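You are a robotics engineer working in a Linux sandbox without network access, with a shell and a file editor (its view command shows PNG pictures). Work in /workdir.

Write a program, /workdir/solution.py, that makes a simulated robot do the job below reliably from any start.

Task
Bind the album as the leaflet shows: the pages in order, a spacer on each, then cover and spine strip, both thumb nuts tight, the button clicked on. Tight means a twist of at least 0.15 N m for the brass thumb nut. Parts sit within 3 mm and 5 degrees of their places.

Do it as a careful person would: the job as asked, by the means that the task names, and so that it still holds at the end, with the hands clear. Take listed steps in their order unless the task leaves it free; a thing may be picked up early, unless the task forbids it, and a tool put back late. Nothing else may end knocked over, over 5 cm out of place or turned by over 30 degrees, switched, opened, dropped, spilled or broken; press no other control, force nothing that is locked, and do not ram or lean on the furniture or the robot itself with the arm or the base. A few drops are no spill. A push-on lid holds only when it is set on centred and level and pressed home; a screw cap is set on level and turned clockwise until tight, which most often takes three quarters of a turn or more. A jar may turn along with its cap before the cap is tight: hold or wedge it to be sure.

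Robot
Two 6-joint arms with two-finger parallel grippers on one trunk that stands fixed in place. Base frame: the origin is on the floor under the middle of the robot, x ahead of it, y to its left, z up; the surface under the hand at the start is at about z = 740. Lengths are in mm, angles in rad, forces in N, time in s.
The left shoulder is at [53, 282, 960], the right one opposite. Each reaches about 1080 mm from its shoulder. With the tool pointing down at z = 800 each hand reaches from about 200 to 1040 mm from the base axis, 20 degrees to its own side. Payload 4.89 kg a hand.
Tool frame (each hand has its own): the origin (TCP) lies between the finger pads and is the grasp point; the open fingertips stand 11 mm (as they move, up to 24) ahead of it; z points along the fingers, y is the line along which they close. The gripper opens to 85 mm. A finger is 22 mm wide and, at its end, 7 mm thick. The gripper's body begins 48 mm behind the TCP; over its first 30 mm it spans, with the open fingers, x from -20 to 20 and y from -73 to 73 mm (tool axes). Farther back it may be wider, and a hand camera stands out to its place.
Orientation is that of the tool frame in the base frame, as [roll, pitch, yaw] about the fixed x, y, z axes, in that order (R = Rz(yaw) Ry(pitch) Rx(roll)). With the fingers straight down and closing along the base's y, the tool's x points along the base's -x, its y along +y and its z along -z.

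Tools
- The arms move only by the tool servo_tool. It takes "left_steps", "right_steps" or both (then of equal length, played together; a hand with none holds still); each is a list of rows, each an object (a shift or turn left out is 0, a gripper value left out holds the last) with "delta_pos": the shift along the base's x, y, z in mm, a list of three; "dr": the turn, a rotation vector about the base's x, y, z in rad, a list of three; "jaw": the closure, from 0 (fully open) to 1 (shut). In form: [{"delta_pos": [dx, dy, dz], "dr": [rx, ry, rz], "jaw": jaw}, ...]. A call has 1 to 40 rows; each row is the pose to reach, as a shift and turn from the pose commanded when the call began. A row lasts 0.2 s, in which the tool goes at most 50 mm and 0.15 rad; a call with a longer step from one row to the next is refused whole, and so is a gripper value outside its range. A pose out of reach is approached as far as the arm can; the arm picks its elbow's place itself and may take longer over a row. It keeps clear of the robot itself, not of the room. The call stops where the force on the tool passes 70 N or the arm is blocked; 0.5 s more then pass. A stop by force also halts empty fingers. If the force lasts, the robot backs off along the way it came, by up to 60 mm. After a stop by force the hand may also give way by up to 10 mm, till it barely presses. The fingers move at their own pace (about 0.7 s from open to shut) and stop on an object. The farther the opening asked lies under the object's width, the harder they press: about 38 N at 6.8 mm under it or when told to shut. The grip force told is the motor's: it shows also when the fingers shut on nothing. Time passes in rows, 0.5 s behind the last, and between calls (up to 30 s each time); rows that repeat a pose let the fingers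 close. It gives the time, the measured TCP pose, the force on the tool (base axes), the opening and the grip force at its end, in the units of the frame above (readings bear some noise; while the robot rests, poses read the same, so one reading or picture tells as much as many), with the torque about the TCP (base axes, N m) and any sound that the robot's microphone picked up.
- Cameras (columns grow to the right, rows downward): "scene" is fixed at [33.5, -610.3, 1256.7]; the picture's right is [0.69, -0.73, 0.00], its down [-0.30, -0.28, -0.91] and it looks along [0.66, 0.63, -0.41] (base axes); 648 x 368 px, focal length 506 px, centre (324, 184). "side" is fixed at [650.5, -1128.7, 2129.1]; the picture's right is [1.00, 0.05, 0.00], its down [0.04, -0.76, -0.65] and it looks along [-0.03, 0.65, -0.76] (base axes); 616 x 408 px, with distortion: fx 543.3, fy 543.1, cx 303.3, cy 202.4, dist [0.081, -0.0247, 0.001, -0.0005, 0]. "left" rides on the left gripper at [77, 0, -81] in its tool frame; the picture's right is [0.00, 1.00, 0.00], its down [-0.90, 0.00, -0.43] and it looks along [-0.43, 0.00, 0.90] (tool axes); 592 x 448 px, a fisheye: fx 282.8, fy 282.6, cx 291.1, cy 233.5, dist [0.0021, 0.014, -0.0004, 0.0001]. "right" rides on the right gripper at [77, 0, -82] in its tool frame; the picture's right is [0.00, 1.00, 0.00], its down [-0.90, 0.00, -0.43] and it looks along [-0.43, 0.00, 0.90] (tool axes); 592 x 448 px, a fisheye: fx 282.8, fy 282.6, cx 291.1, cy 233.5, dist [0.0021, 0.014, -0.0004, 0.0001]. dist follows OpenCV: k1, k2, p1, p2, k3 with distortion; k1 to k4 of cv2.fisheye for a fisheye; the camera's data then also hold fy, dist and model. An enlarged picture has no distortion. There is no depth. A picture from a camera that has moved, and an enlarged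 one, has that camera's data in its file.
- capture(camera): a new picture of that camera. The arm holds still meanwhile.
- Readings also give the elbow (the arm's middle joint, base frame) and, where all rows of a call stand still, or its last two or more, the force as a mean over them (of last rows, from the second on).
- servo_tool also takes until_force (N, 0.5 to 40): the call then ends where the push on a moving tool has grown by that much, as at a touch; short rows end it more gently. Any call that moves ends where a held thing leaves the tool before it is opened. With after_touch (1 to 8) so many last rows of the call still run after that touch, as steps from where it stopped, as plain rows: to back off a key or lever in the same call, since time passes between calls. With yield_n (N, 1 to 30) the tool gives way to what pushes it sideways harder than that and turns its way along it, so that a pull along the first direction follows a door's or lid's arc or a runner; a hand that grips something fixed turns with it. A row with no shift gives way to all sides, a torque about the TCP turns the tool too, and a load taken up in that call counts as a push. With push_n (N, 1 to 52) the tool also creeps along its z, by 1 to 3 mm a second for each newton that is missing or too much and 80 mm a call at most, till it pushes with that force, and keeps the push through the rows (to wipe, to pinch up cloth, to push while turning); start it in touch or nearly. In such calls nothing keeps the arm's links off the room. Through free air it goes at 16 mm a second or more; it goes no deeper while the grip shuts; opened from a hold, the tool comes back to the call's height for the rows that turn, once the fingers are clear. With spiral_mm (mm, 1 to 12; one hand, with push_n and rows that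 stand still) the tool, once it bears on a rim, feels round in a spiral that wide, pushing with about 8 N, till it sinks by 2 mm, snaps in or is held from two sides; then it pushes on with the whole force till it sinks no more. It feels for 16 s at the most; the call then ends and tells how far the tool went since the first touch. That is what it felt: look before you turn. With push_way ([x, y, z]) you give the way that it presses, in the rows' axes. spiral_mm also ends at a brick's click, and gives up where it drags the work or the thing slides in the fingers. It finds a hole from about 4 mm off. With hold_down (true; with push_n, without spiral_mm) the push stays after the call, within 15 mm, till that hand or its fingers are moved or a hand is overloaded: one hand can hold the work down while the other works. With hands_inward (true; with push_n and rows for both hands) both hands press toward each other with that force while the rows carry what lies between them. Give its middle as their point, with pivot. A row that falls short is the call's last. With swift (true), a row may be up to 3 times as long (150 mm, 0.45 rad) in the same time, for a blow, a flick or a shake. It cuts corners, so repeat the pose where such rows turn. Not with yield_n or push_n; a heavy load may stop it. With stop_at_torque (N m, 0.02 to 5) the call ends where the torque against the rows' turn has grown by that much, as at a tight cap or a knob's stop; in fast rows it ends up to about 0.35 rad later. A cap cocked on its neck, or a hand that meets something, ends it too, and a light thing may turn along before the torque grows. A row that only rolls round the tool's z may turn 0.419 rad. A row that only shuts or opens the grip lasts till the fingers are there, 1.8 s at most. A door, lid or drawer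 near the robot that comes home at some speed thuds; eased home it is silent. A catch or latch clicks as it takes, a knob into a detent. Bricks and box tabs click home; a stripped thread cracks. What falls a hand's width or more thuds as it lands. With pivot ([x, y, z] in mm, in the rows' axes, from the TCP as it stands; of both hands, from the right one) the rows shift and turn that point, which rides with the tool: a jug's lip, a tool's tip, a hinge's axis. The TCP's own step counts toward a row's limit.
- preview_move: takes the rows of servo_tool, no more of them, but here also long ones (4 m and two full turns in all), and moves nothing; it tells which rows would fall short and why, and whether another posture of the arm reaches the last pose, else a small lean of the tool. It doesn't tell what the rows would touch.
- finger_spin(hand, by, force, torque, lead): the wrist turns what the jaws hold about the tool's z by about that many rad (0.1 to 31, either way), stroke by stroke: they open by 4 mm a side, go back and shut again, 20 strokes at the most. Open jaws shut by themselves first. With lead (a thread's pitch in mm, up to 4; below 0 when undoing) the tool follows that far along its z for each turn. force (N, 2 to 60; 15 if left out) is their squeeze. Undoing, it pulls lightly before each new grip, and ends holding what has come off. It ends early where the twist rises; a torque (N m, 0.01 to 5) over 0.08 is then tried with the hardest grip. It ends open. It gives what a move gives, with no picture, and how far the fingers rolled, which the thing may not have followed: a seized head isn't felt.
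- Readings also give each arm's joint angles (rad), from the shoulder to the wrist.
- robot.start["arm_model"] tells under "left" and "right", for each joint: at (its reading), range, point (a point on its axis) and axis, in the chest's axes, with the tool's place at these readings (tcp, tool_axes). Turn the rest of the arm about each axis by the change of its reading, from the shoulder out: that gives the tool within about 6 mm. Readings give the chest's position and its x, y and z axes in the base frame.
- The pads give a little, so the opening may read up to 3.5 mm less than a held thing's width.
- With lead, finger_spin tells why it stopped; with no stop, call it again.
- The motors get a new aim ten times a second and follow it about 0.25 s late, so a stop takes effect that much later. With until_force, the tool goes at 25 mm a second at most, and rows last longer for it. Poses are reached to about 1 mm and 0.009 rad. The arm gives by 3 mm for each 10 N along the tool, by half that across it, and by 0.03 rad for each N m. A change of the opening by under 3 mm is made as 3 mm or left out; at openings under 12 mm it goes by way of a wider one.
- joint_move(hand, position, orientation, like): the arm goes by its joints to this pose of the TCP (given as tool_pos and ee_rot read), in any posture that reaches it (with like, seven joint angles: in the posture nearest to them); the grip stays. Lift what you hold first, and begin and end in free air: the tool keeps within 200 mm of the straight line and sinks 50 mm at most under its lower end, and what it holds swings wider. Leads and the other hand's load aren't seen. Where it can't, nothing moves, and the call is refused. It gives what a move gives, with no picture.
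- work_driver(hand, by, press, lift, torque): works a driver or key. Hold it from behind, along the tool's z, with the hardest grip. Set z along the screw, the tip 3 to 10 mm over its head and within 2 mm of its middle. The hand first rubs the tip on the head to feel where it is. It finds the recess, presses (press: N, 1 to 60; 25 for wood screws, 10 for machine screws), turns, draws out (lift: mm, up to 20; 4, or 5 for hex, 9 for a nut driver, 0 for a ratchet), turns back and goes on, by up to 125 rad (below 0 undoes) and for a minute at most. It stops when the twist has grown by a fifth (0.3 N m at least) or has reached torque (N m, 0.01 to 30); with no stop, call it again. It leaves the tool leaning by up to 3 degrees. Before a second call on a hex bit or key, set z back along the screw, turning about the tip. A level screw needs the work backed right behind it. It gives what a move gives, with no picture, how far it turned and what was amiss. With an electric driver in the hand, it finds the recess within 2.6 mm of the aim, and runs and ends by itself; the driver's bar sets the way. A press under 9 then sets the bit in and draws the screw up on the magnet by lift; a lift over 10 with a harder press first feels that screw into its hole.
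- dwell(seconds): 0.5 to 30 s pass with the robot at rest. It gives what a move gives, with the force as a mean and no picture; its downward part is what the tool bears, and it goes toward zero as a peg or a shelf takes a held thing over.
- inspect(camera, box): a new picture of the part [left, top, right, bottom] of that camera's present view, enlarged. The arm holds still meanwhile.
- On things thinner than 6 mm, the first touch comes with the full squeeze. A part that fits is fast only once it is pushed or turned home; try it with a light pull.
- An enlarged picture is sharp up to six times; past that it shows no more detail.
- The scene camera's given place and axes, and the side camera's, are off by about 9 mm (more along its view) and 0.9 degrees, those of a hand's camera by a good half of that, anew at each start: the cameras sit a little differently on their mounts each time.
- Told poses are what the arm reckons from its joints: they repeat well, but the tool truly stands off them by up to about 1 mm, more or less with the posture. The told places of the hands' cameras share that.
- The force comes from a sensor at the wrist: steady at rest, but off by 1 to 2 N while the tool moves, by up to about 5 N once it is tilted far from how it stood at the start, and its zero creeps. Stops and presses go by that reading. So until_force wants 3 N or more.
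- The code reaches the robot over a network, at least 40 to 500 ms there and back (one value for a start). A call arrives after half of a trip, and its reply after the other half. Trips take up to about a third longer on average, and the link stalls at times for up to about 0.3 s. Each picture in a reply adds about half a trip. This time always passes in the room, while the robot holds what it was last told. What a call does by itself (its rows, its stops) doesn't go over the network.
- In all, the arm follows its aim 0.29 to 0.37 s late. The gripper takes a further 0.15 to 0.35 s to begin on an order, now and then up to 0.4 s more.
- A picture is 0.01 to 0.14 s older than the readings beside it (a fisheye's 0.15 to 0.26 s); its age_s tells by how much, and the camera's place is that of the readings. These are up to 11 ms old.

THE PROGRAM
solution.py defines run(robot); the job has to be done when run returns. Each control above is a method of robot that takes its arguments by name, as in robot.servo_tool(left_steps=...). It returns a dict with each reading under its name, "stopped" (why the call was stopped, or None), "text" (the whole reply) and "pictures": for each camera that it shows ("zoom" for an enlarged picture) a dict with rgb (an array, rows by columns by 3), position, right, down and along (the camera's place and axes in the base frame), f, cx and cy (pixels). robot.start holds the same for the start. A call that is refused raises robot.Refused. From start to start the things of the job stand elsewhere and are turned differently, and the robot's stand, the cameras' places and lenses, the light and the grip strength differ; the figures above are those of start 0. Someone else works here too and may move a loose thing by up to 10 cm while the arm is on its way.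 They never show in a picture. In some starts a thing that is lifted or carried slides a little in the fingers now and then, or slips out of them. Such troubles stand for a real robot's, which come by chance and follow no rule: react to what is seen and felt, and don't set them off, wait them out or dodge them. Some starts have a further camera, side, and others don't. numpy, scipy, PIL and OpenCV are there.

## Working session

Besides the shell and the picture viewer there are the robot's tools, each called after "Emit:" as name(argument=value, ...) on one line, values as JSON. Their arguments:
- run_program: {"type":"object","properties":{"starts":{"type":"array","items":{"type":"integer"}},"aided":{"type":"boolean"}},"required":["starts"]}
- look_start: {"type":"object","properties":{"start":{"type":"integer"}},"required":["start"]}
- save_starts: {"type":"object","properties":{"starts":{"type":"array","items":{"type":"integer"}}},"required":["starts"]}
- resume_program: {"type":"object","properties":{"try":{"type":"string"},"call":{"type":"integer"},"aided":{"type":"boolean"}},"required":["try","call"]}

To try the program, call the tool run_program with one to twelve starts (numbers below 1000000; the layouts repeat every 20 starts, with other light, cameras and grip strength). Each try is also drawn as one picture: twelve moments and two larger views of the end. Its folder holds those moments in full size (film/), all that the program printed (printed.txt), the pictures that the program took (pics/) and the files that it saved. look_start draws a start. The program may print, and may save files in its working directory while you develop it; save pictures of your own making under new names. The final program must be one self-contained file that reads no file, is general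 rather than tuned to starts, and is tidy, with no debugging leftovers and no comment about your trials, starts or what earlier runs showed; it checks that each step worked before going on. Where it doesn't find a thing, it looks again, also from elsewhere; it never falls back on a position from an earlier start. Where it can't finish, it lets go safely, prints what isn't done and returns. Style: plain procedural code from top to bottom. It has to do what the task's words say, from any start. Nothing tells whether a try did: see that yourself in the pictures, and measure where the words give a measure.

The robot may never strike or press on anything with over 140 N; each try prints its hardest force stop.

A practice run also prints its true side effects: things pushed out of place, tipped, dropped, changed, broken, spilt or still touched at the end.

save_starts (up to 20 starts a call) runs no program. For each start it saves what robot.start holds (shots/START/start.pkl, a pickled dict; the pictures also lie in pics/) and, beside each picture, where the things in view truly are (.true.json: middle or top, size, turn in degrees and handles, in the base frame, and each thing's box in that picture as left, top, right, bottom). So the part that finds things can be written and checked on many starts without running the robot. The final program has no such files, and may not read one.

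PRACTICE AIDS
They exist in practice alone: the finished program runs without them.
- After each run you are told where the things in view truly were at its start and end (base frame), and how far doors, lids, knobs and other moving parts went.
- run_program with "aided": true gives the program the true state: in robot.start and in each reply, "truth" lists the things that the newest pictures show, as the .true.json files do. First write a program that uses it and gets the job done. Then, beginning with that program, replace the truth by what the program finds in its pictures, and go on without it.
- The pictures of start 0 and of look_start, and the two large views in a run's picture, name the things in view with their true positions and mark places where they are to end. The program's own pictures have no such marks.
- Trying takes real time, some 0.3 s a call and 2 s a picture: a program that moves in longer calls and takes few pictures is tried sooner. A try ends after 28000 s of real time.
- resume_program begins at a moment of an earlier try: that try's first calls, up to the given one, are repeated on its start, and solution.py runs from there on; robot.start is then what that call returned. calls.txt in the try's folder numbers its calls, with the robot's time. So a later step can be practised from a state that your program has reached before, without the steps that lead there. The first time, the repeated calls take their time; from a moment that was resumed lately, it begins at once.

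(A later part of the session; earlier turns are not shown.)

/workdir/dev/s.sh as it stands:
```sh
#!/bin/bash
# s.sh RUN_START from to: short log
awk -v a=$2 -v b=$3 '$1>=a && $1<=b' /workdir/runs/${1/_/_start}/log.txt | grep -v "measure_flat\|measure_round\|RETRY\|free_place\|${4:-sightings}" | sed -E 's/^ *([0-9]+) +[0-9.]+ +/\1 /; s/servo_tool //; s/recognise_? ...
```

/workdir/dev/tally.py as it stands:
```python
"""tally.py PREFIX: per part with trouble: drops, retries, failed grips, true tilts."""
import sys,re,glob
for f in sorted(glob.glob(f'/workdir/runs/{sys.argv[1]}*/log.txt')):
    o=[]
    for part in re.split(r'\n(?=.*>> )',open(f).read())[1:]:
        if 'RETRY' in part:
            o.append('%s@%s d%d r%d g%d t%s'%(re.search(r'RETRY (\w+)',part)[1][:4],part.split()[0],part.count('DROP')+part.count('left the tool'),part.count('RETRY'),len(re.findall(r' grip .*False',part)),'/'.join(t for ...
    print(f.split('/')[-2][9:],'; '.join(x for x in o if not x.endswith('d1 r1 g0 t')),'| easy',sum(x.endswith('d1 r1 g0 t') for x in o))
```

Emit:
run_program(starts=[33,36,24,26,30,32,34,35], aided=true)

```text
start 33: the program ran to its end; ended at 1242 s after 590 calls; force stops 0; side effects: none; picture: runs/019_start33/film.png
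truly, at the start (base frame, mm): green album page middle [733.0, 295.0, 762.0], turned -90.0 degrees; kraft spacer middle [733.0, -280.0, 761.0], turned -90.0 degrees; pink album page middle [628.0, 95.0, 762.0], turned -90.0 degrees; kraft spacer middle [733.0, -327.0, 761.0], turned -90.0 degrees; yellow album page middle [761.0, 145.0, 762.0], turned -90.0 degrees; kraft spacer middle [733.0, -374.0, 761.0], turned -90.0 degrees; blue album page middle [628.0, 195.0, 762.0], turned -90.0 degrees; kraft spacer middle [761.0, -233.0, 761.0], turned -90.0 degrees; album front cover middle [628.0, -155.0, 764.0], turned -90.0 degrees; red spine strip middle [628.0, -230.0, 760.0], turned -90.0 degrees; brass thumb nut middle [809.0, -161.0, 755.0], turned 45.0 degrees; brass thumb nut middle [731.0, -27.0, 755.0], turned -99.0 degrees; ivory cover button middle [776.0, 23.0, 755.0], turned 45.0 degrees; album back cover middle [603.0, -30.0, 783.0], turned -90.0 degrees; album project board middle [673.0, -30.0, 752.0], turned -90.0 degrees
truly, at the end (base frame, mm): green album page middle [604.0, -30.0, 767.0], turned -90.0 degrees; kraft spacer middle [604.0, -11.0, 781.0], turned -90.0 degrees; pink album page middle [604.0, -29.0, 774.0], turned -90.0 degrees; kraft spacer middle [603.0, -11.0, 768.0], turned -90.0 degrees; yellow album page middle [604.0, -29.0, 780.0], turned -90.0 degrees; kraft spacer middle [603.0, -10.0, 775.0], turned 90.0 degrees; blue album page middle [604.0, -29.0, 786.0], turned -90.0 degrees; kraft spacer middle [603.0, -11.0, 788.0], turned -90.0 degrees; album front cover middle [604.0, -29.0, 795.0], turned -90.0 degrees; red spine strip middle [603.0, -10.0, 794.0], turned -90.0 degrees; brass thumb nut middle [564.0, -11.0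, 802.0], turned 15.0 degrees; brass thumb nut middle [644.0, -10.0, 802.0], turned -144.0 degrees; ivory cover button middle [599.0, -37.0, 799.0], turned -45.0 degrees; album back cover middle [604.0, -30.0, 783.0], turned -90.0 degrees; album project board middle [673.0, -30.0, 752.0], turned -90.0 degrees; album leaflet middle [947.0, -47.0, 873.0], turned -90.0 degrees
The album is bound.
 590 1242.0 END real 2110 s, cpu 70 s ; retries: 10

start 36: the program ran to its end; ended at 687 s after 390 calls; force stops 0; side effects: none; picture: runs/019_start36/film.png
truly, at the start (base frame, mm): green album page middle [783.0, 345.0, 762.0], turned -90.0 degrees; kraft spacer middle [783.0, -230.0, 761.0], turned -90.0 degrees; pink album page middle [678.0, 145.0, 762.0], turned -90.0 degrees; kraft spacer middle [783.0, -277.0, 761.0], turned -90.0 degrees; yellow album page middle [811.0, 195.0, 762.0], turned -90.0 degrees; kraft spacer middle [783.0, -324.0, 761.0], turned -90.0 degrees; blue album page middle [678.0, 245.0, 762.0], turned -90.0 degrees; kraft spacer middle [811.0, -183.0, 761.0], turned -90.0 degrees; album front cover middle [678.0, -105.0, 764.0], turned -90.0 degrees; red spine strip middle [678.0, -180.0, 760.0], turned -90.0 degrees; brass thumb nut middle [868.0, -75.0, 755.0], turned -22.0 degrees; brass thumb nut middle [818.0, 44.0, 755.0], turned 72.0 degrees; ivory cover button middle [813.0, 135.0, 755.0], turned -5.0 degrees; album back cover middle [653.0, 20.0, 783.0], turned -90.0 degrees; album project board middle [723.0, 20.0, 752.0], turned -90.0 degrees; album leaflet middle [993.0, 20.0, 873.0], turned -90.0 degrees
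truly, at the end (base frame, mm): green album page middle [653.0, 19.0, 767.0], turned -90.0 degrees; kraft spacer middle [654.0, 39.0, 781.0], turned -90.0 degrees; pink album page middle [653.0, 20.0, 774.0], turned -90.0 degrees; kraft spacer middle [653.0, 39.0, 768.0], turned -90.0 degrees; yellow album page middle [653.0, 19.0, 780.0], turned -90.0 degrees; kraft spacer middle [654.0, 39.0, 775.0], turned -90.0 degrees; blue album page middle [654.0, 20.0, 786.0], turned -90.0 degrees; kraft spacer middle [654.0, 39.0, 788.0], turned -90.0 degrees; album front cover middle [659.0, -52.0, 753.0], turned 89.0 degrees; red spine strip middle [678.0, -180.0, 760.0], turned -90.0 degrees; brass thumb nut middle [868.0, -75.0, 755.0], turned -22.0 degrees; brass thumb nut middle [818.0, 44.0, 755.0], turned 72.0 degrees; ivory cover button middle [813.0, 135.0, 755.0], turned -5.0 degrees; album project board middle [723.0, 20.0, 752.0], turned -90.0 degrees; album back cover middle [653.0, 20.0, 783.0], turned -90.0 degrees; album leaflet middle [993.0, 20.0, 873.0], turned -90.0 degrees
Stopped: no loose front cover is to be found. Not done: front cover, spine strip, first thumb nut, second thumb nut, button.
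 390  686.6 END real 792 s, cpu 95 s ; retries: 5

start 24: the program ran to its end; ended at 2353 s after 1074 calls; force stops 0; side effects: none; picture: runs/019_start24/film.png
truly, at the start (base frame, mm): green album page middle [783.0, 295.0, 762.0], turned -90.0 degrees; kraft spacer middle [783.0, -280.0, 761.0], turned -90.0 degrees; pink album page middle [678.0, 95.0, 762.0], turned -90.0 degrees; kraft spacer middle [783.0, -327.0, 761.0], turned -90.0 degrees; yellow album page middle [811.0, 145.0, 762.0], turned -90.0 degrees; kraft spacer middle [783.0, -374.0, 761.0], turned -90.0 degrees; blue album page middle [678.0, 195.0, 762.0], turned -90.0 degrees; kraft spacer middle [811.0, -233.0, 761.0], turned -90.0 degrees; album front cover middle [678.0, -155.0, 764.0], turned -90.0 degrees; red spine strip middle [678.0, -230.0, 760.0], turned -90.0 degrees; brass thumb nut middle [780.0, -153.0, 755.0], turned -92.0 degrees; brass thumb nut middle [855.0, -50.0, 755.0], turned -24.0 degrees; ivory cover button middle [764.0, 88.0, 755.0], turned -6.0 degrees; album back cover middle [653.0, -30.0, 783.0], turned -90.0 degrees; album project board middle [723.0, -30.0, 752.0], turned -90.0 degrees
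truly, at the end (base frame, mm): green album page middle [658.0, -31.0, 767.0], turned -89.0 degrees; kraft spacer middle [657.0, -12.0, 768.0], turned -89.0 degrees; pink album page middle [658.0, -32.0, 774.0], turned -90.0 degrees; kraft spacer middle [657.0, -13.0, 775.0], turned -90.0 degrees; yellow album page middle [658.0, -32.0, 780.0], turned -90.0 degrees; kraft spacer middle [658.0, -12.0, 781.0], turned -89.0 degrees; blue album page middle [657.0, -31.0, 787.0], turned -90.0 degrees; kraft spacer middle [658.0, -13.0, 788.0], turned -89.0 degrees; album front cover middle [657.0, -31.0, 795.0], turned -89.0 degrees; red spine strip middle [658.0, -12.0, 794.0], turned -90.0 degrees; brass thumb nut middle [697.0, -12.0, 802.0], turned -154.0 degrees; brass thumb nut middle [617.0, -12.0, 802.0], turned -72.0 degrees; ivory cover button middle [653.0, -39.0, 799.0], turned 138.0 degrees; album back cover middle [657.0, -31.0, 783.0], turned -90.0 degrees; album project board middle [727.0, -31.0, 752.0], turned -90.0 degrees; album leaflet middle [995.0, -22.0, 873.0], turned -89.0 degrees
The album is bound.
1074 2352.9 END real 3833 s, cpu 314 s ; retries: 31

start 26: the program ran to its end; ended at 2052 s after 905 calls; force stops 0; side effects: none; picture: runs/019_start26/film.png
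truly, at the start (base frame, mm): green album page middle [683.0, 295.0, 762.0], turned -90.0 degrees; kraft spacer middle [683.0, -280.0, 761.0], turned -90.0 degrees; pink album page middle [578.0, 95.0, 762.0], turned -90.0 degrees; kraft spacer middle [683.0, -327.0, 761.0], turned -90.0 degrees; yellow album page middle [711.0, 145.0, 762.0], turned -90.0 degrees; kraft spacer middle [683.0, -374.0, 761.0], turned -90.0 degrees; blue album page middle [578.0, 195.0, 762.0], turned -90.0 degrees; kraft spacer middle [711.0, -233.0, 761.0], turned -90.0 degrees; album front cover middle [578.0, -155.0, 764.0], turned -90.0 degrees; red spine strip middle [578.0, -230.0, 760.0], turned -90.0 degrees; brass thumb nut middle [716.0, -186.0, 755.0], turned 120.0 degrees; brass thumb nut middle [750.0, -12.0, 755.0], turned -175.0 degrees; ivory cover button middle [688.0, -6.0, 755.0], turned 150.0 degrees; album back cover middle [553.0, -30.0, 783.0], turned -90.0 degrees; album project board middle [623.0, -30.0, 752.0], turned -90.0 degrees; album leaflet middle [893.0, -30.0, 873.0], turned -90.0 degrees
truly, at the end (base frame, mm): green album page middle [553.0, -30.0, 767.0], turned -90.0 degrees; kraft spacer middle [552.0, -11.0, 768.0], turned -90.0 degrees; pink album page middle [553.0, -30.0, 774.0], turned -90.0 degrees; kraft spacer middle [552.0, -12.0, 775.0], turned -89.0 degrees; yellow album page middle [552.0, -30.0, 780.0], turned -90.0 degrees; kraft spacer middle [552.0, -12.0, 781.0], turned -90.0 degrees; blue album page middle [552.0, -30.0, 787.0], turned -90.0 degrees; kraft spacer middle [552.0, -12.0, 788.0], turned -90.0 degrees; album front cover middle [553.0, -31.0, 795.0], turned -90.0 degrees; red spine strip middle [553.0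, -12.0, 794.0], turned -90.0 degrees; brass thumb nut middle [593.0, -11.0, 802.0], turned 159.0 degrees; brass thumb nut middle [412.0, -29.0, 746.0], turned -31.0 degrees; ivory cover button middle [688.0, -6.0, 755.0], turned 150.0 degrees; album back cover middle [553.0, -30.0, 783.0], turned -90.0 degrees; album project board middle [623.0, -30.0, 752.0], turned -90.0 degrees; album leaflet middle [893.0, -30.0, 873.0], turned -90.0 degrees
Stopped: the nut cannot be set in its place. Not done: second thumb nut, button.
 905 2052.2 END real 2802 s, cpu 376 s ; retries: 22

start 30: the program ran to its end; ended at 1317 s after 555 calls; force stops 0; side effects: none; picture: runs/019_start30/film.png
truly, at the start (base frame, mm): green album page middle [783.0, 295.0, 762.0], turned -90.0 degrees; kraft spacer middle [783.0, -280.0, 761.0], turned -90.0 degrees; pink album page middle [678.0, 95.0, 762.0], turned -90.0 degrees; kraft spacer middle [783.0, -327.0, 761.0], turned -90.0 degrees; yellow album page middle [811.0, 145.0, 762.0], turned -90.0 degrees; kraft spacer middle [783.0, -374.0, 761.0], turned -90.0 degrees; blue album page middle [678.0, 195.0, 762.0], turned -90.0 degrees; kraft spacer middle [811.0, -233.0, 761.0], turned -90.0 degrees; album front cover middle [678.0, -155.0, 764.0], turned -90.0 degrees; red spine strip middle [678.0, -230.0, 760.0], turned -90.0 degrees; brass thumb nut middle [700.0, -98.0, 755.0], turned -112.0 degrees; brass thumb nut middle [856.0, -187.0, 755.0], turned 102.0 degrees; ivory cover button middle [826.0, 69.0, 755.0], turned 151.0 degrees; album back cover middle [653.0, -30.0, 783.0], turned -90.0 degrees; album project board middle [723.0, -30.0, 752.0], turned -90.0 degrees
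truly, at the end (base frame, mm): green album page middle [653.0, -30.0, 767.0], turned -90.0 degrees; kraft spacer middle [653.0, -11.0, 781.0], turned -90.0 degrees; pink album page middle [653.0, -30.0, 774.0], turned -90.0 degrees; kraft spacer middle [653.0, -11.0, 768.0], turned -90.0 degrees; yellow album page middle [653.0, -30.0, 780.0], turned -90.0 degrees; kraft spacer middle [653.0, -10.0, 775.0], turned -90.0 degrees; blue album page middle [653.0, -30.0, 786.0], turned -90.0 degrees; kraft spacer middle [653.0, -11.0, 788.0], turned -90.0 degrees; album front cover middle [653.0, -29.0, 795.0], turned -90.0 degrees; red spine strip middle [653.0, -11.0, 794.0], turned -90.0 degrees; brass thumb nut middle [693.0, -11.0, 802.0], turned -23.0 degrees; brass thumb nut middle [613.0, -11.0, 802.0], turned 53.0 degrees; ivory cover button middle [648.0, -37.0, 799.0], turned 61.0 degrees; album project board middle [723.0, -30.0, 752.0], turned -90.0 degrees; album back cover middle [653.0, -30.0, 783.0], turned -90.0 degrees; album leaflet middle [994.0, -68.0, 873.0], turned -89.0 degrees
The album is bound.
 555 1317.2 END real 2173 s, cpu 72 s ; retries: 7

start 32: the program ran to its end; ended at 1057 s after 713 calls; force stops 0; side effects: none; picture: runs/019_start32/film.png
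truly, at the start (base frame, mm): green album page middle [683.0, 295.0, 762.0], turned -90.0 degrees; kraft spacer middle [683.0, -280.0, 761.0], turned -90.0 degrees; pink album page middle [578.0, 95.0, 762.0], turned -90.0 degrees; kraft spacer middle [683.0, -327.0, 761.0], turned -90.0 degrees; yellow album page middle [711.0, 145.0, 762.0], turned -90.0 degrees; kraft spacer middle [683.0, -374.0, 761.0], turned -90.0 degrees; blue album page middle [578.0, 195.0, 762.0], turned -90.0 degrees; kraft spacer middle [711.0, -233.0, 761.0], turned -90.0 degrees; album front cover middle [578.0, -155.0, 764.0], turned -90.0 degrees; red spine strip middle [578.0, -230.0, 760.0], turned -90.0 degrees; brass thumb nut middle [729.0, -9.0, 755.0], turned 121.0 degrees; brass thumb nut middle [682.0, -194.0, 755.0], turned 93.0 degrees; ivory cover button middle [723.0, -119.0, 755.0], turned -27.0 degrees; album back cover middle [553.0, -30.0, 783.0], turned -90.0 degrees; album project board middle [623.0, -30.0, 752.0], turned -90.0 degrees; album leaflet middle [893.0, -30.0, 873.0], turned -90.0 degrees
truly, at the end (base frame, mm): green album page middle [554.0, -30.0, 767.0], turned -90.0 degrees; kraft spacer middle [563.0, -21.0, 781.0], turned 89.0 degrees; pink album page middle [555.0, -30.0, 774.0], turned -90.0 degrees; kraft spacer middle [554.0, -11.0, 768.0], turned -90.0 degrees; yellow album page middle [555.0, -30.0, 789.0], turned -90.0 degrees; kraft spacer middle [683.0, -374.0, 761.0], turned -90.0 degrees; blue album page middle [578.0, 195.0, 762.0], turned -90.0 degrees; kraft spacer middle [554.0, -11.0, 775.0], turned -90.0 degrees; album front cover middle [578.0, -155.0, 764.0], turned -90.0 degrees; red spine strip middle [578.0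, -230.0, 760.0], turned -90.0 degrees; brass thumb nut middle [729.0, -9.0, 755.0], turned 121.0 degrees; brass thumb nut middle [682.0, -194.0, 755.0], turned 93.0 degrees; ivory cover button middle [723.0, -119.0, 755.0], turned -27.0 degrees; album back cover middle [554.0, -30.0, 783.0], turned -90.0 degrees; album project board middle [623.0, -30.0, 752.0], turned -90.0 degrees; album leaflet middle [893.0, -30.0, 873.0], turned -90.0 degrees
Stopped: the yellow page does not go onto the posts. Not done: yellow page, spacer, blue page, spacer, front cover, spine strip, first thumb nut, second thumb nut, button.
 713 1056.9 END real 1818 s, cpu 219 s ; retries: 16

start 34: the program ran to its end; ended at 182 s after 97 calls; force stops 0; side effects: none; picture: runs/019_start34/film.png
truly, at the start (base frame, mm): green album page middle [683.0, 295.0, 762.0], turned -90.0 degrees; kraft spacer middle [683.0, -280.0, 761.0], turned -90.0 degrees; pink album page middle [578.0, 95.0, 762.0], turned -90.0 degrees; kraft spacer middle [683.0, -327.0, 761.0], turned -90.0 degrees; yellow album page middle [711.0, 145.0, 762.0], turned -90.0 degrees; kraft spacer middle [683.0, -374.0, 761.0], turned -90.0 degrees; blue album page middle [578.0, 195.0, 762.0], turned -90.0 degrees; kraft spacer middle [711.0, -233.0, 761.0], turned -90.0 degrees; album front cover middle [578.0, -155.0, 764.0], turned -90.0 degrees; red spine strip middle [578.0, -230.0, 760.0], turned -90.0 degrees; brass thumb nut middle [731.0, 52.0, 755.0], turned 151.0 degrees; brass thumb nut middle [769.0, -136.0, 755.0], turned 92.0 degrees; ivory cover button middle [749.0, 93.0, 755.0], turned 94.0 degrees; album back cover middle [553.0, -30.0, 783.0], turned -90.0 degrees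; album leaflet middle [893.0, -30.0, 873.0], turned -90.0 degrees; album project board middle [623.0, -30.0, 752.0], turned -90.0 degrees
truly, at the end (base frame, mm): green album page middle [565.0, 41.0, 752.0], turned 90.0 degrees; kraft spacer middle [683.0, -280.0, 761.0], turned -90.0 degrees; pink album page middle [578.0, 95.0, 762.0], turned -90.0 degrees; kraft spacer middle [683.0, -327.0, 761.0], turned -90.0 degrees; yellow album page middle [711.0, 145.0, 762.0], turned -90.0 degrees; kraft spacer middle [683.0, -374.0, 761.0], turned -90.0 degrees; blue album page middle [578.0, 195.0, 762.0], turned -90.0 degrees; kraft spacer middle [711.0, -233.0, 761.0], turned -90.0 degrees; album front cover middle [578.0, -155.0, 764.0], turned -90.0 degrees; red spine strip middle [578.0, -230.0, 760.0], turned -90.0 degrees; brass thumb nut middle [731.0, 52.0, 755.0], turned 151.0 degrees; brass thumb nut middle [769.0, -136.0, 755.0], turned 92.0 degrees; ivory cover button middle [749.0, 93.0, 755.0], turned 94.0 degrees; album project board middle [623.0, -30.0, 752.0], turned -90.0 degrees; album back cover middle [553.0, -30.0, 783.0], turned -90.0 degrees; album leaflet middle [893.0, -30.0, 873.0], turned -90.0 degrees
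Stopped: no loose green page is to be found. Not done: green page, spacer, pink page, spacer, yellow page, spacer, blue page, spacer, front cover, spine strip, first thumb nut, second thumb nut, button.
  97  181.5 END real 223 s, cpu 43 s ; retries: 1

start 35: the program ran to its end; ended at 2103 s after 994 calls; force stops 0; side effects: none; picture: runs/019_start35/film.png
truly, at the start (base frame, mm): green album page middle [733.0, 345.0, 762.0], turned -90.0 degrees; kraft spacer middle [733.0, -230.0, 761.0], turned -90.0 degrees; pink album page middle [628.0, 145.0, 762.0], turned -90.0 degrees; kraft spacer middle [733.0, -277.0, 761.0], turned -90.0 degrees; yellow album page middle [761.0, 195.0, 762.0], turned -90.0 degrees; kraft spacer middle [733.0, -324.0, 761.0], turned -90.0 degrees; blue album page middle [628.0, 245.0, 762.0], turned -90.0 degrees; kraft spacer middle [761.0, -183.0, 761.0], turned -90.0 degrees; album front cover middle [628.0, -105.0, 764.0], turned -90.0 degrees; red spine strip middle [628.0, -180.0, 760.0], turned -90.0 degrees; brass thumb nut middle [772.0, 0.0, 755.0], turned 45.0 degrees; brass thumb nut middle [721.0, -114.0, 755.0], turned -61.0 degrees; ivory cover button middle [685.0, -43.0, 755.0], turned 161.0 degrees; album back cover middle [603.0, 20.0, 783.0], turned -90.0 degrees; album project board middle [673.0, 20.0, 752.0], turned -90.0 degrees
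truly, at the end (base frame, mm): green album page middle [604.0, 20.0, 767.0], turned -90.0 degrees; kraft spacer middle [603.0, 39.0, 768.0], turned -90.0 degrees; pink album page middle [604.0, 21.0, 774.0], turned -89.0 degrees; kraft spacer middle [604.0, 40.0, 781.0], turned -90.0 degrees; yellow album page middle [603.0, 21.0, 780.0], turned -90.0 degrees; kraft spacer middle [603.0, 40.0, 775.0], turned -89.0 degrees; blue album page middle [603.0, 21.0, 786.0], turned -90.0 degrees; kraft spacer middle [603.0, 39.0, 788.0], turned 90.0 degrees; album front cover middle [604.0, 20.0, 795.0], turned -90.0 degrees; red spine strip middle [603.0, 39.0, 794.0], turned -90.0 degrees; brass thumb nut middle [564.0, 39.0, 802.0], turned -4.0 degrees; brass thumb nut middle [644.0, 40.0, 802.0], turned 111.0 degrees; ivory cover button middle [599.0, 12.0, 799.0], turned 117.0 degrees; album back cover middle [604.0, 20.0, 783.0], turned -90.0 degrees; album project board middle [673.0, 20.0, 752.0], turned -90.0 degrees; album leaflet middle [942.0, 35.0, 873.0], turned -90.0 degrees
The album is bound.
 994 2103.4 END real 3452 s, cpu 252 s ; retries: 32
```

```bash
cd /workdir; python3 dev/tally.py 019; grep -c DROP runs/019*/log.txt | tr '\n' ' '; echo; grep -n ">> \|DROP" runs/019_start32/log.txt | tail -4 | cut -c1-90; c=$(grep ">> stack_part 3" runs/019_start32/log.txt | awk '{print $1}'); W=120 dev/s.sh 019_32 $c $((c+75)) "measure_held\|best_way" | head -34
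```

```text
24 gree@50 d1 r4 g2 t; pink@178 d1 r2 g0 t48; yell@297 d1 r1 g0 t15; nut@484 d2 r5 g0 t180/90/180/90; nut@644 d2 r11 g3 t17/17/17/17; butt@894 d2 r5 g0 t79/180/84 | easy 3
26 yell@183 d1 r2 g0 t40; nut@395 d2 r4 g0 t180/180/90; nut@528 d2 r13 g4 t | easy 3
30 pink@98 d1 r1 g0 t16; spac@249 d1 r1 g0 t12; nut@359 d2 r4 g0 t180/90 | easy 1
32 spac@124 d2 r3 g1 t27; yell@248 d3 r13 g4 t22/21/22/21/21 | easy 0
33 pink@115 d2 r3 g0 t; spac@193 d1 r1 g0 t180; nut@473 d2 r2 g0 t | easy 4
34  | easy 1
35 spac@243 d2 r10 g2 t180/180/180/180; fron@413 d2 r3 g0 t11/5; spin@497 d2 r2 g1 t; nut@535 d2 r4 g0 t180/180/90; nut@669 d1 r6 g2 t; butt@815 d3 r5 g0 t79/180/79 | easy 2
36 gree@50 d1 r1 g0 t5; yell@171 d1 r2 g0 t63 | easy 2
runs/019_start24/log.txt:12 runs/019_start26/log.txt:8 runs/019_start30/log.txt:5 runs/019_start32/log.txt:1 runs/019_start33/log.txt:8 runs/019_start34/log.txt:1 runs/019_start35/log.txt:10 runs/019_start36/log.txt:4 
83:  98  151.7 >> stack_part  2
99: 124  187.7 >> stack_part  3
108: 140  212.8   ## DROP spacer 0.96 [559.5 -21.4 839.1]
202: 248  346.1 >> stack_part  4
81 rec (v32) spacer [683.3 -327.4 759.4] = (<[683.9 -327.1 759.5] [-0.2 0.2 -0.1]>,1.0)
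81 truth spacer [683.0, -327.0] 759.0 yaw -90.0 tilt 0
81 best_way = ((<[683.9 -327.1 778.8] [180. 0. 179.9]>,16.0,27.0),2.5)
87 grip right spacer <[683.9 -327.1 759.5] [0. 0. -0.1]> <[683.9 -327.1 778.8] [180. 0. 179.9]> 16.0 27.0 9.0 = True
91 measure_held right spacer = <[1.2 0.1 19.5] [180. -0.6 -179.9]>
94 measure_held right spacer = <[0.8 0.1 20.2] [180. -0.1 -179.9]>
95 thread right 1 = True
98 >> stack_part 2
107 rec (v40) pink page [577.5 96.4 758.7] = (<[577.8 95.5 758.8] [-0. 0.2 0.]>,0.9)
107 truth pink page [578.0, 95.0] 759.0 yaw -90.0 tilt 0
107 best_way = ((<[577.8 95.5 774.1] [-180. 0. -180.]>,54.0,65.0),2.5)
113 grip left pink page <[577.8 95.5 758.8] [0. 0. 0.]> <[577.8 95.5 774.1] [-180. 0. -180.]> 54.0 65.0 7.4 = True
117 measure_held left pink page = <[0.0 0.0 15.2] [-180. -0.1 180.]>
120 measure_held left pink page = <[0.1 0.0 15.3] [-180. -0.1 179.9]>
121 thread left 2 = True
124 >> stack_part 3
132 rec (v48) spacer [683.2 -281.5 759.4] = (<[683.7 -280.0 759.8] [-1.5 0.3 -0.]>,1.0)
132 truth spacer [683.0, -280.0] 759.0 yaw -90.0 tilt 0
132 best_way = ((<[683.7 -280.0 779.1] [180. 0. 180.]>,16.0,27.0),2.5)
138 grip right spacer <[683.7 -280.0 759.8] [0. 0. -0.]> <[683.7 -280.0 779.1] [180. 0. 180.]> 16.0 27.0 9.0 = True
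140 ## DROP spacer 0.9 [559.5 -21.4 839.1]
141 thread right 3 = False
149 rec (v52) spacer [559.7 -20.1 774.4] = (<[558.6 -22.4 777.1] [-25.1 -0.1 -0.3]>,0.9)
151 rec leaning (v52,v53) spacer = (<[558.6 -22.4 777.4] [-27.1 0. -0.3]>,0.9)
151 truth spacer [558.0, -22.0] 773.0 yaw -90.0 tilt 27
151 best_way = ((<[610.7 -21.7 798.1] [180. -0. 179.7]>,16.0,27.0),2.5)
159 * right {} [610.8, -21.8, 798.4] F [0.2, 0.9, -0.2] w 7.8 0.1 ['row 2 (right hand): the held thing left the tool; th
160 grip right spacer <[558.6 -22.4 777.4] [-27.1 0. -0.3]> <[610.7 -21.7 798.1] [180. -0. 179.7]> 16.0 27.0 4.0 = False
167 rec (v58) spacer [711.3 -231.2 759.4] = (<[711.8 -232.9 760.1] [-1.8 0.6 -0.]>,1.0)
167 truth spacer [711.0, -233.0] 759.0 yaw -90.0 tilt 0
167 best_way = ((<[711.8 -232.9 779.4] [-180. 0. 180.]>,16.0,27.0),2.5)
173 grip right spacer <[711.8 -232.9 760.1] [0. 0. -0.]> <[711.8 -232.9 779.4] [-180. 0. 180.]> 16.0 27.0 9.0 = True
177 measure_held right spacer = <[0.2 0.1 19.0] [180. -0.1 -179.8]>
179 * right {'uf': 4} [553.6, -10.6, 813.1] F [0.3, 1.3, 0.5] w 15.9 24.6 ['row 8 ']awk: warning: escape sequence `\|' treated as plain `|'
```

```bash
cd /workdir; sed -i 's/-v a=$2 -v b=$3/-v a=$2 -v b=$3/' dev/s.sh; W=105 dev/s.sh 019_26 560 760 "sightings\|measure_held\|best_way\|recognise (v[0-9]*,v[0-9]*)\|cocked (v[0-9]*,v[0-9]*)\|recognise (v[0-9]*) .*,0.[0-5]\|None,0" | head -32; echo; W=115 dev/s.sh 019_24 690 800 "sightings\|measure_held\|best_way\|recognise" | head -22
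```

```text
562 grip left nut <[715.1 -15.1 747.4] [-0.1 -0.3 0.]> <[715.0 -15.1 774.2] [180. 0. 180.]> 23.0 34.0 4 =
564 ## DROP nut 1.0 [512.2 -11.1 841.6]
565 set_on left nut = None
590 rec (v172,v173,v174) nut [482.4 -7.1 792.3] = (<[496.0 -6.6 750.6] [5.9 90. -173.7]>,0.4)
590 rec cocked (v172,v173,v174) nut = (<[496.2 -43.2 764.7] [-179.9 69.6 -0.]>,0.6)
590 truth nut [412.0, -29.0] 740.0 yaw -31.0 tilt 0
595 * left {'uf': 4} [485.7, -48.3, 816.0] F [-0.3, -0.3, 2.4] w 0.0 27.1 ['row 10']
597 drag_clear left nut = None
616 rec (v183) nut [495.9 -64.3 748.5] = (<[495.4 -51.7 750.3] [-2.9 89.7 -93.5]>,0.7)
620 rec (v183,v184,v185) nut [495.9 -64.3 748.5] = (<[496.6 -53.1 751.5] [179.7 89.2 0.2]>,0.5)
620 rec cocked (v183,v184,v185) nut = (<[496.0 -53.8 753.2] [178.5 88.8 -7.6]>,0.4)
627 rec (v188) nut [490.7 -6.5 748.5] = (<[492.9 -1.6 771.5] [1. 89.2 -84.7]>,0.6)
631 rec (v188,v189,v190) nut [490.7 -6.5 748.5] = (<[495.9 -6.4 750.8] [-180. 87.4 0.1]>,0.4)
631 rec cocked (v188,v189,v190) nut = (<[498.4 -24.6 758.8] [-178.4 73.3 0.1]>,0.6)
631 truth nut [412.0, -29.0] 740.0 yaw -31.0 tilt 0
637 grip left nut <[498.4 -24.6 758.8] [-178.4 73.3 0.1]> <[483.5 -24.2 776.3] [-180. 24.1 178.4]> 23.0 3
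644 rec (v195) nut [496.6 1.4 748.3] = (<[492.6 -8.4 759.3] [2.1 89.8 92.4]>,0.7)
648 rec (v195,v196,v197) nut [496.6 1.4 748.3] = (<[495.0 -9.0 759.8] [179.9 86.7 -0.1]>,0.5)
648 rec cocked (v195,v196,v197) nut = (<[498.8 -25.4 757.4] [179.8 71. 0.]>,0.6)
648 truth nut [412.0, -29.0] 740.0 yaw -31.0 tilt 0
653 * left {'uf': 4} [488.3, -30.5, 818.3] F [-0.4, 0.8, 0.7] w 0.0 29.5 ['row 10']
655 drag_clear left nut = None
666 rec (v201,v202,v203) nut [729.8 156.1 748.3] = (<[728.7 153.5 759.2] [-0.1 80.9 0.2]>,0.3)
666 rec cocked (v201,v202,v203) nut = (<[727.2 153.6 750.1] [0. 75.4 0.]>,0.6)
666 truth nut [593.0, -11.0] 796.0 yaw 159.0 tilt 0
671 * left {'uf': 4} [733.5, 153.5, 782.0] F [-0.1, 0.1, 2.1] w 0.0 29.5 ['row 18']
673 * left {'uf': 5.5} [733.3, 166.4, 782.1] F [-0.6, 0.4, 1.4] w 0.0 29.6 ['row 11']
673 drag_clear left nut = None
684 rec (v207,v208,v209) nut [730.4 136.5 748.3] = (<[741.8 136.8 752.0] [179.1 87.6 0.3]>,0.3)
684 rec cocked (v207,v208,v209) nut = (<[726.8 138.6 751.4] [0.1 76.5 0.]>,0.5)
690 rec (v210,v211,v212) nut [704.4 284.5 748.3] = (<[713.6 286.6 760.1] [-179.8 88.8 0.1]>,0.3)
690 rec cocked (v210,v211,v212) nut = (<[698.6 287.7 751.6] [0. 77.4 0.]>,0.5)

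697 truth nut [626.0, -13.0] 793.0 yaw -22.0 tilt 17
702 * right {'uf': 4} [583.4, -50.6, 816.8] F [0.3, 0.2, 2.3] w 0.0 30.1 ['row 10']
704 drag_clear right nut = None
716 truth nut [626.0, -13.0] 793.0 yaw -22.0 tilt 17
722 grip right nut <[596.9 -50.9 759.6] [-0.1 90. 179.9]> <[581.8 -50.9 779.0] [180. 24.1 180.]> 23.0 28.0 4 = Fals
734 truth nut [626.0, -13.0] 793.0 yaw -22.0 tilt 17
739 * right {'uf': 4} [590.7, -50.8, 816.6] F [0.3, 0.7, 2.9] w 0.0 30.2 ['row 11']
741 drag_clear right nut = None
753 truth nut [626.0, -13.0] 793.0 yaw -22.0 tilt 17
758 * right {'uf': 4} [590.6, -51.1, 816.8] F [0.3, 0.3, 1.9] w 0.0 32.0 ['row 10']
760 drag_clear right nut = None
772 truth nut [626.0, -13.0] 793.0 yaw -22.0 tilt 17
779 grip right nut <[582.0 -16.3 755.9] [0.1 74.7 0.]> <[582.3 -16.3 776.8] [180. 0. -0.1]> 23.0 34.0 4 = False
792 truth nut [626.0, -13.0] 793.0 yaw -22.0 tilt 17
797 * right {'uf': 4} [590.7, -45.7, 816.8] F [0.0, 0.1, 2.6] w 0.0 32.0 ['row 10']
799 * right {'uf': 5.5} [590.8, -27.7, 816.8] F [0.3, -2.6, 3.2] w 0.0 31.8 ['row 15']
799 drag_clear right nut = None
```

```bash
cd /workdir; wc -l src/*.py; cat src/1_head.py src/2_motion.py
```

```text
  119 src/1_head.py
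   83 src/2_motion.py
  374 src/3_vision.py
  295 src/4_finding.py
  536 src/5_steps.py
 1407 total
"""Binds the album: pages and spacers onto the posts, cover, spine strip, two thumb nuts, button.

Lengths are in mm. A pose is a 4 x 4 matrix. A part's frame has its origin under the part's
middle, z up, and, on the flat parts, x along the length and y toward the spine.
"""
import re

import cv2
import numpy as np
from scipy.optimize import least_squares
from scipy.spatial.transform import Rotation

# The leaflet's steps 2 to 11.
STACK = ["green page", "spacer", "pink page", "spacer", "yellow page", "spacer",
         "blue page", "spacer", "front cover", "spine strip"]

# Flat parts: width, thickness, colour.
FLAT = {"back cover": (54, 3.0, "white"), "front cover": (54, 3.0, "navy"),
        "green page": (54, 2.4, "green"), "pink page": (54, 2.4, "pink"),
        "yellow page": (54, 2.4, "yellow"), "blue page": (54, 2.4, "blue"),
        "spacer": (16, 4.0, "kraft"), "spine strip": (16, 3.0, "red")}
LENGTH, HOLE_X, HOLE_INSET, HOLE_RADIUS = 120, 40, 8, 3.1
PHOTO_MIDDLE, PHOTO_WIDTH, PHOTO_HEIGHT = (0, -8), 30, 4.0

# Round parts: cylinders as (radius, bottom, top), heights at which the bore opens, colour.
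ROUND = {"nut": ([(5.5, 0, 4), (11.5, 4, 13)], [0, 13], "brass"),
         "button": ([(9.25, 0, 9.4), (10.5, 9.4, 12.2)], [0], "white")}
ROUND_HEIGHT, BORE_RADIUS = 13.0, 2.7

# The tips of the posts and of the front cover's stud, in the back cover's frame, and the ones
# that the album is measured by as the nuts cover them.
FIRST_POST, SECOND_POST, STUD = np.array([[40, 19, 43], [-40, 19, 43], [-5, -8, 38.6]])
PINS = {"posts": [FIRST_POST, SECOND_POST], "second post": [SECOND_POST], "stud": [STUD]}
# How far under its pin's tip the underside of a round part is when that is home.
HOME_DEPTH = {"nut": 8.4, "button": 7.0}
THREAD_PITCH, NUT_TORQUE = 0.8, 0.25

# Colours: ranges of hue (degrees), saturation, and brightness relative to the mat.
COLOURS = {"mat": ((132, 180), (0.22, 1), (0, 1.9)), "green": ((75, 118), (0.25, 1), (0.7, 9)),
           "pink": ((-55, 2), (0.07, 0.42), (1.2, 9)), "red": ((-12, 12), (0.5, 1), (0.4, 9)),
           "yellow": ((44, 62), (0.35, 1), (1, 9)), "kraft": ((26, 43), (0.35, 1), (0.8, 9)),
           "blue": ((185, 222), (0.22, 1), (1.5, 9)), "navy": ((210, 240), (0.25, 1), (0.2, 1.7)),
           "brass": ((32, 68), (0.3, 1), (0.5, 9)), "white": ((-180, 360), (-1, 0.27), (1.3, 9))}

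MAT_HEIGHT = 749.0      # first guess, until a hand has felt the mat
MAT_BLUE = 0.81         # the mat's blue over its green under neutral light
REST_HEIGHT = 10.0      # the flat parts wait this far above the mat
JIG_HEIGHT = 12.0       # and the back cover this far
SAFE_HEIGHT = 100.0     # with the TCP this far above the mat, the fingers pass over everything
CARRY_HEIGHT = 66.0     # of the fingertips above the mat, with a part between them
GRIP_DEPTH = 5.0        # of the fingertips under a flat part
OPEN, SQUEEZE, HARD_SQUEEZE = 85.0, 8.0, 10.5
LEAN_BACK, LEAN_OVER = -0.42, 1.05      # how far the hand can pitch with its fingertips at the mat
CLEAR = 0.8             # the share of its edges that is found of a part in plain view
TRIES = 14
SIDE = {"left": 1, "right": -1}
UP = np.array([0.0, 0, 1])

state = {}


class Unfinished(Exception):
    """The job cannot be taken any further."""


# ---------------------------------------------------------------- poses

def make_pose(position=(0, 0, 0), axes=np.eye(3)):
    pose = np.eye(4)
    pose[:3, :3], pose[:3, 3] = axes, position
    return pose


def turn(order, *angles):
    return Rotation.from_euler(order, angles).as_matrix().reshape(3, 3)


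def apply(pose, points):
    return np.asarray(points, float) @ pose[:3, :3].T + pose[:3, 3]


def shifted(pose, shift):
    return make_pose(pose[:3, 3] + shift, pose[:3, :3])


def nudged(pose, step):
    """The pose after a shift (step[:3]) and a turn (step[3:]) in its own axes."""
    return pose @ make_pose(step[:3], Rotation.from_rotvec(step[3:]).as_matrix())


def yaw_of(pose):
    return np.arctan2(-pose[0, 1], pose[1, 1])


def heading_of(pose):
    """The way along a flat part's length, however steep it stands."""
    return np.arctan2(pose[1, 0], pose[0, 0])


def tilt_of(pose):
    return np.arccos(np.clip(pose[2, 2], -1, 1))


def wrapped(angle):
    return (angle + np.pi) % (2 * np.pi) - np.pi


def unit(vectors):
    return vectors / np.maximum(np.linalg.norm(vectors, axis=-1, keepdims=True), 1e-9)


def lattice(xs, ys, zs):
    return np.stack(np.meshgrid(xs, ys, zs, indexing="ij"), -1).reshape(-1, 3).astype(float)


def downward(yaw=0.0, pitch=0.0):
    """Tool axes with the fingers down; a positive pitch raises the camera's side."""
    return turn("ZY", yaw, pitch) @ np.diag([-1.0, 1, -1])


# ---------------------------------------------------------------- moving

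def reading(hand, key):
    return np.asarray(state["reply"][f"{hand}_{key}"], float)


def tool_pose(hand):
    return make_pose(reading(hand, "tool_pos"), turn("xyz", *reading(hand, "ee_rot")))


def reach(opening):
    """How far the fingertips stand ahead of the TCP."""
    return np.interp(opening, [0, 16, 22, 35, 54, 70, 85], [23.9, 24.3, 24.3, 23.4, 20.3, 16.3, 11.2])


def move_by(robot, hand, shift, spin, opening=None, step=45.0, hold=0, **options):
    aim = state[hand]["aim"]
    target = make_pose(aim[:3, 3] + shift, Rotation.from_rotvec(spin).as_matrix() @ aim[:3, :3])
    count = int(np.clip(np.ceil(max(np.linalg.norm(shift) / step, np.linalg.norm(spin) / 0.14)), 1, 40 - hold))
    jaw = {} if opening is None else {"jaw": float(np.clip(1 - opening / OPEN, 0, 1))}
    rows = [{"delta_pos": (shift * share).tolist(), "dr": (spin * share).tolist(), **jaw}
            for share in np.minimum(np.arange(1, count + hold + 1) / count, 1)]
    state["reply"] = reply = robot.servo_tool(**{hand + "_steps": rows}, **options)
    for sound in re.findall(r"\b(snap|click|pop)\b", " ".join(re.findall(r"heard:.*", reply["text"]))):
        state["clicked"] = sound != "pop"

    # Rows count from the commanded pose, so that is what is kept track of.
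    stopped, reached = bool(reply["stopped"]) or "out of reach" in reply["text"], tool_pose(hand)
    astray = Rotation.from_matrix(reached[:3, :3] @ target[:3, :3].T).magnitude() > 0.025
    share = 1.0 if stopped or "push_n" in options else 0.3
    state[hand]["aim"] = reached if astray else shifted(target, share * (reached - target)[:3, 3])
    return stopped


def move(robot, hand, target=None, opening=None, step=45.0, hold=0, **options):
    """Goes straight to the target, by at most step a row. Tells whether it was stopped or fell short."""
    aim = state[hand]["aim"]
    target = aim if target is None else target
    if abs(yaw_of(target) - yaw_of(aim)) > 3 and abs(wrapped(yaw_of(target) - yaw_of(aim))) > 0.2:
        # The wrist can't turn through the back, so it goes by way of the front.
        unwind(robot, hand)
        aim = state[hand]["aim"]
    spin = Rotation.from_matrix(target[:3, :3] @ aim[:3, :3].T).as_rotvec()
    return move_by(robot, hand, (target - aim)[:3, 3], spin, opening, step, hold, **options)


def set_jaws(robot, hand, opening):
    move(robot, hand, opening=opening, hold=3)


def rise(robot, hand, height=SAFE_HEIGHT, step=20.0):
    """Goes straight up until the TCP is that high above the mat."""
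    aim = state[hand]["aim"]
    missing = state[hand]["mat"] + height - aim[2, 3]
    if missing > 3:
        move(robot, hand, shifted(aim, UP * missing), step=step)


def unwind(robot, hand):
    """Turns the hand about the vertical until the wrist is in the middle of its range."""
    move_by(robot, hand, np.zeros(3), UP * -SIDE[hand] * reading(hand, "joint angles")[-1])


def station(hand):
    """Where the hand is out of the other's way and overlooks its half of the mat."""
    return make_pose(state["mat middle"] + [30, 260 * SIDE[hand], 240], downward())


def park(robot, hand):
    if np.linalg.norm((state[hand]["aim"] - station(hand))[:3, 3]) > 5:
        rise(robot, hand)
        move(robot, hand, station(hand), OPEN, hold=2)


def look_from(robot, hand, place, yaw=0.0, points=None):
    """Takes the empty hand to that place, with the other one out of the way, and photographs."""
    park(robot, "left" if hand == "right" else "right")
    rise(robot, hand)
    if move(robot, hand, make_pose(place, downward(yaw)), OPEN, hold=2):
        raise Unfinished(f"the {hand} hand met something on its way")
    return photograph(robot, hand, points)
```

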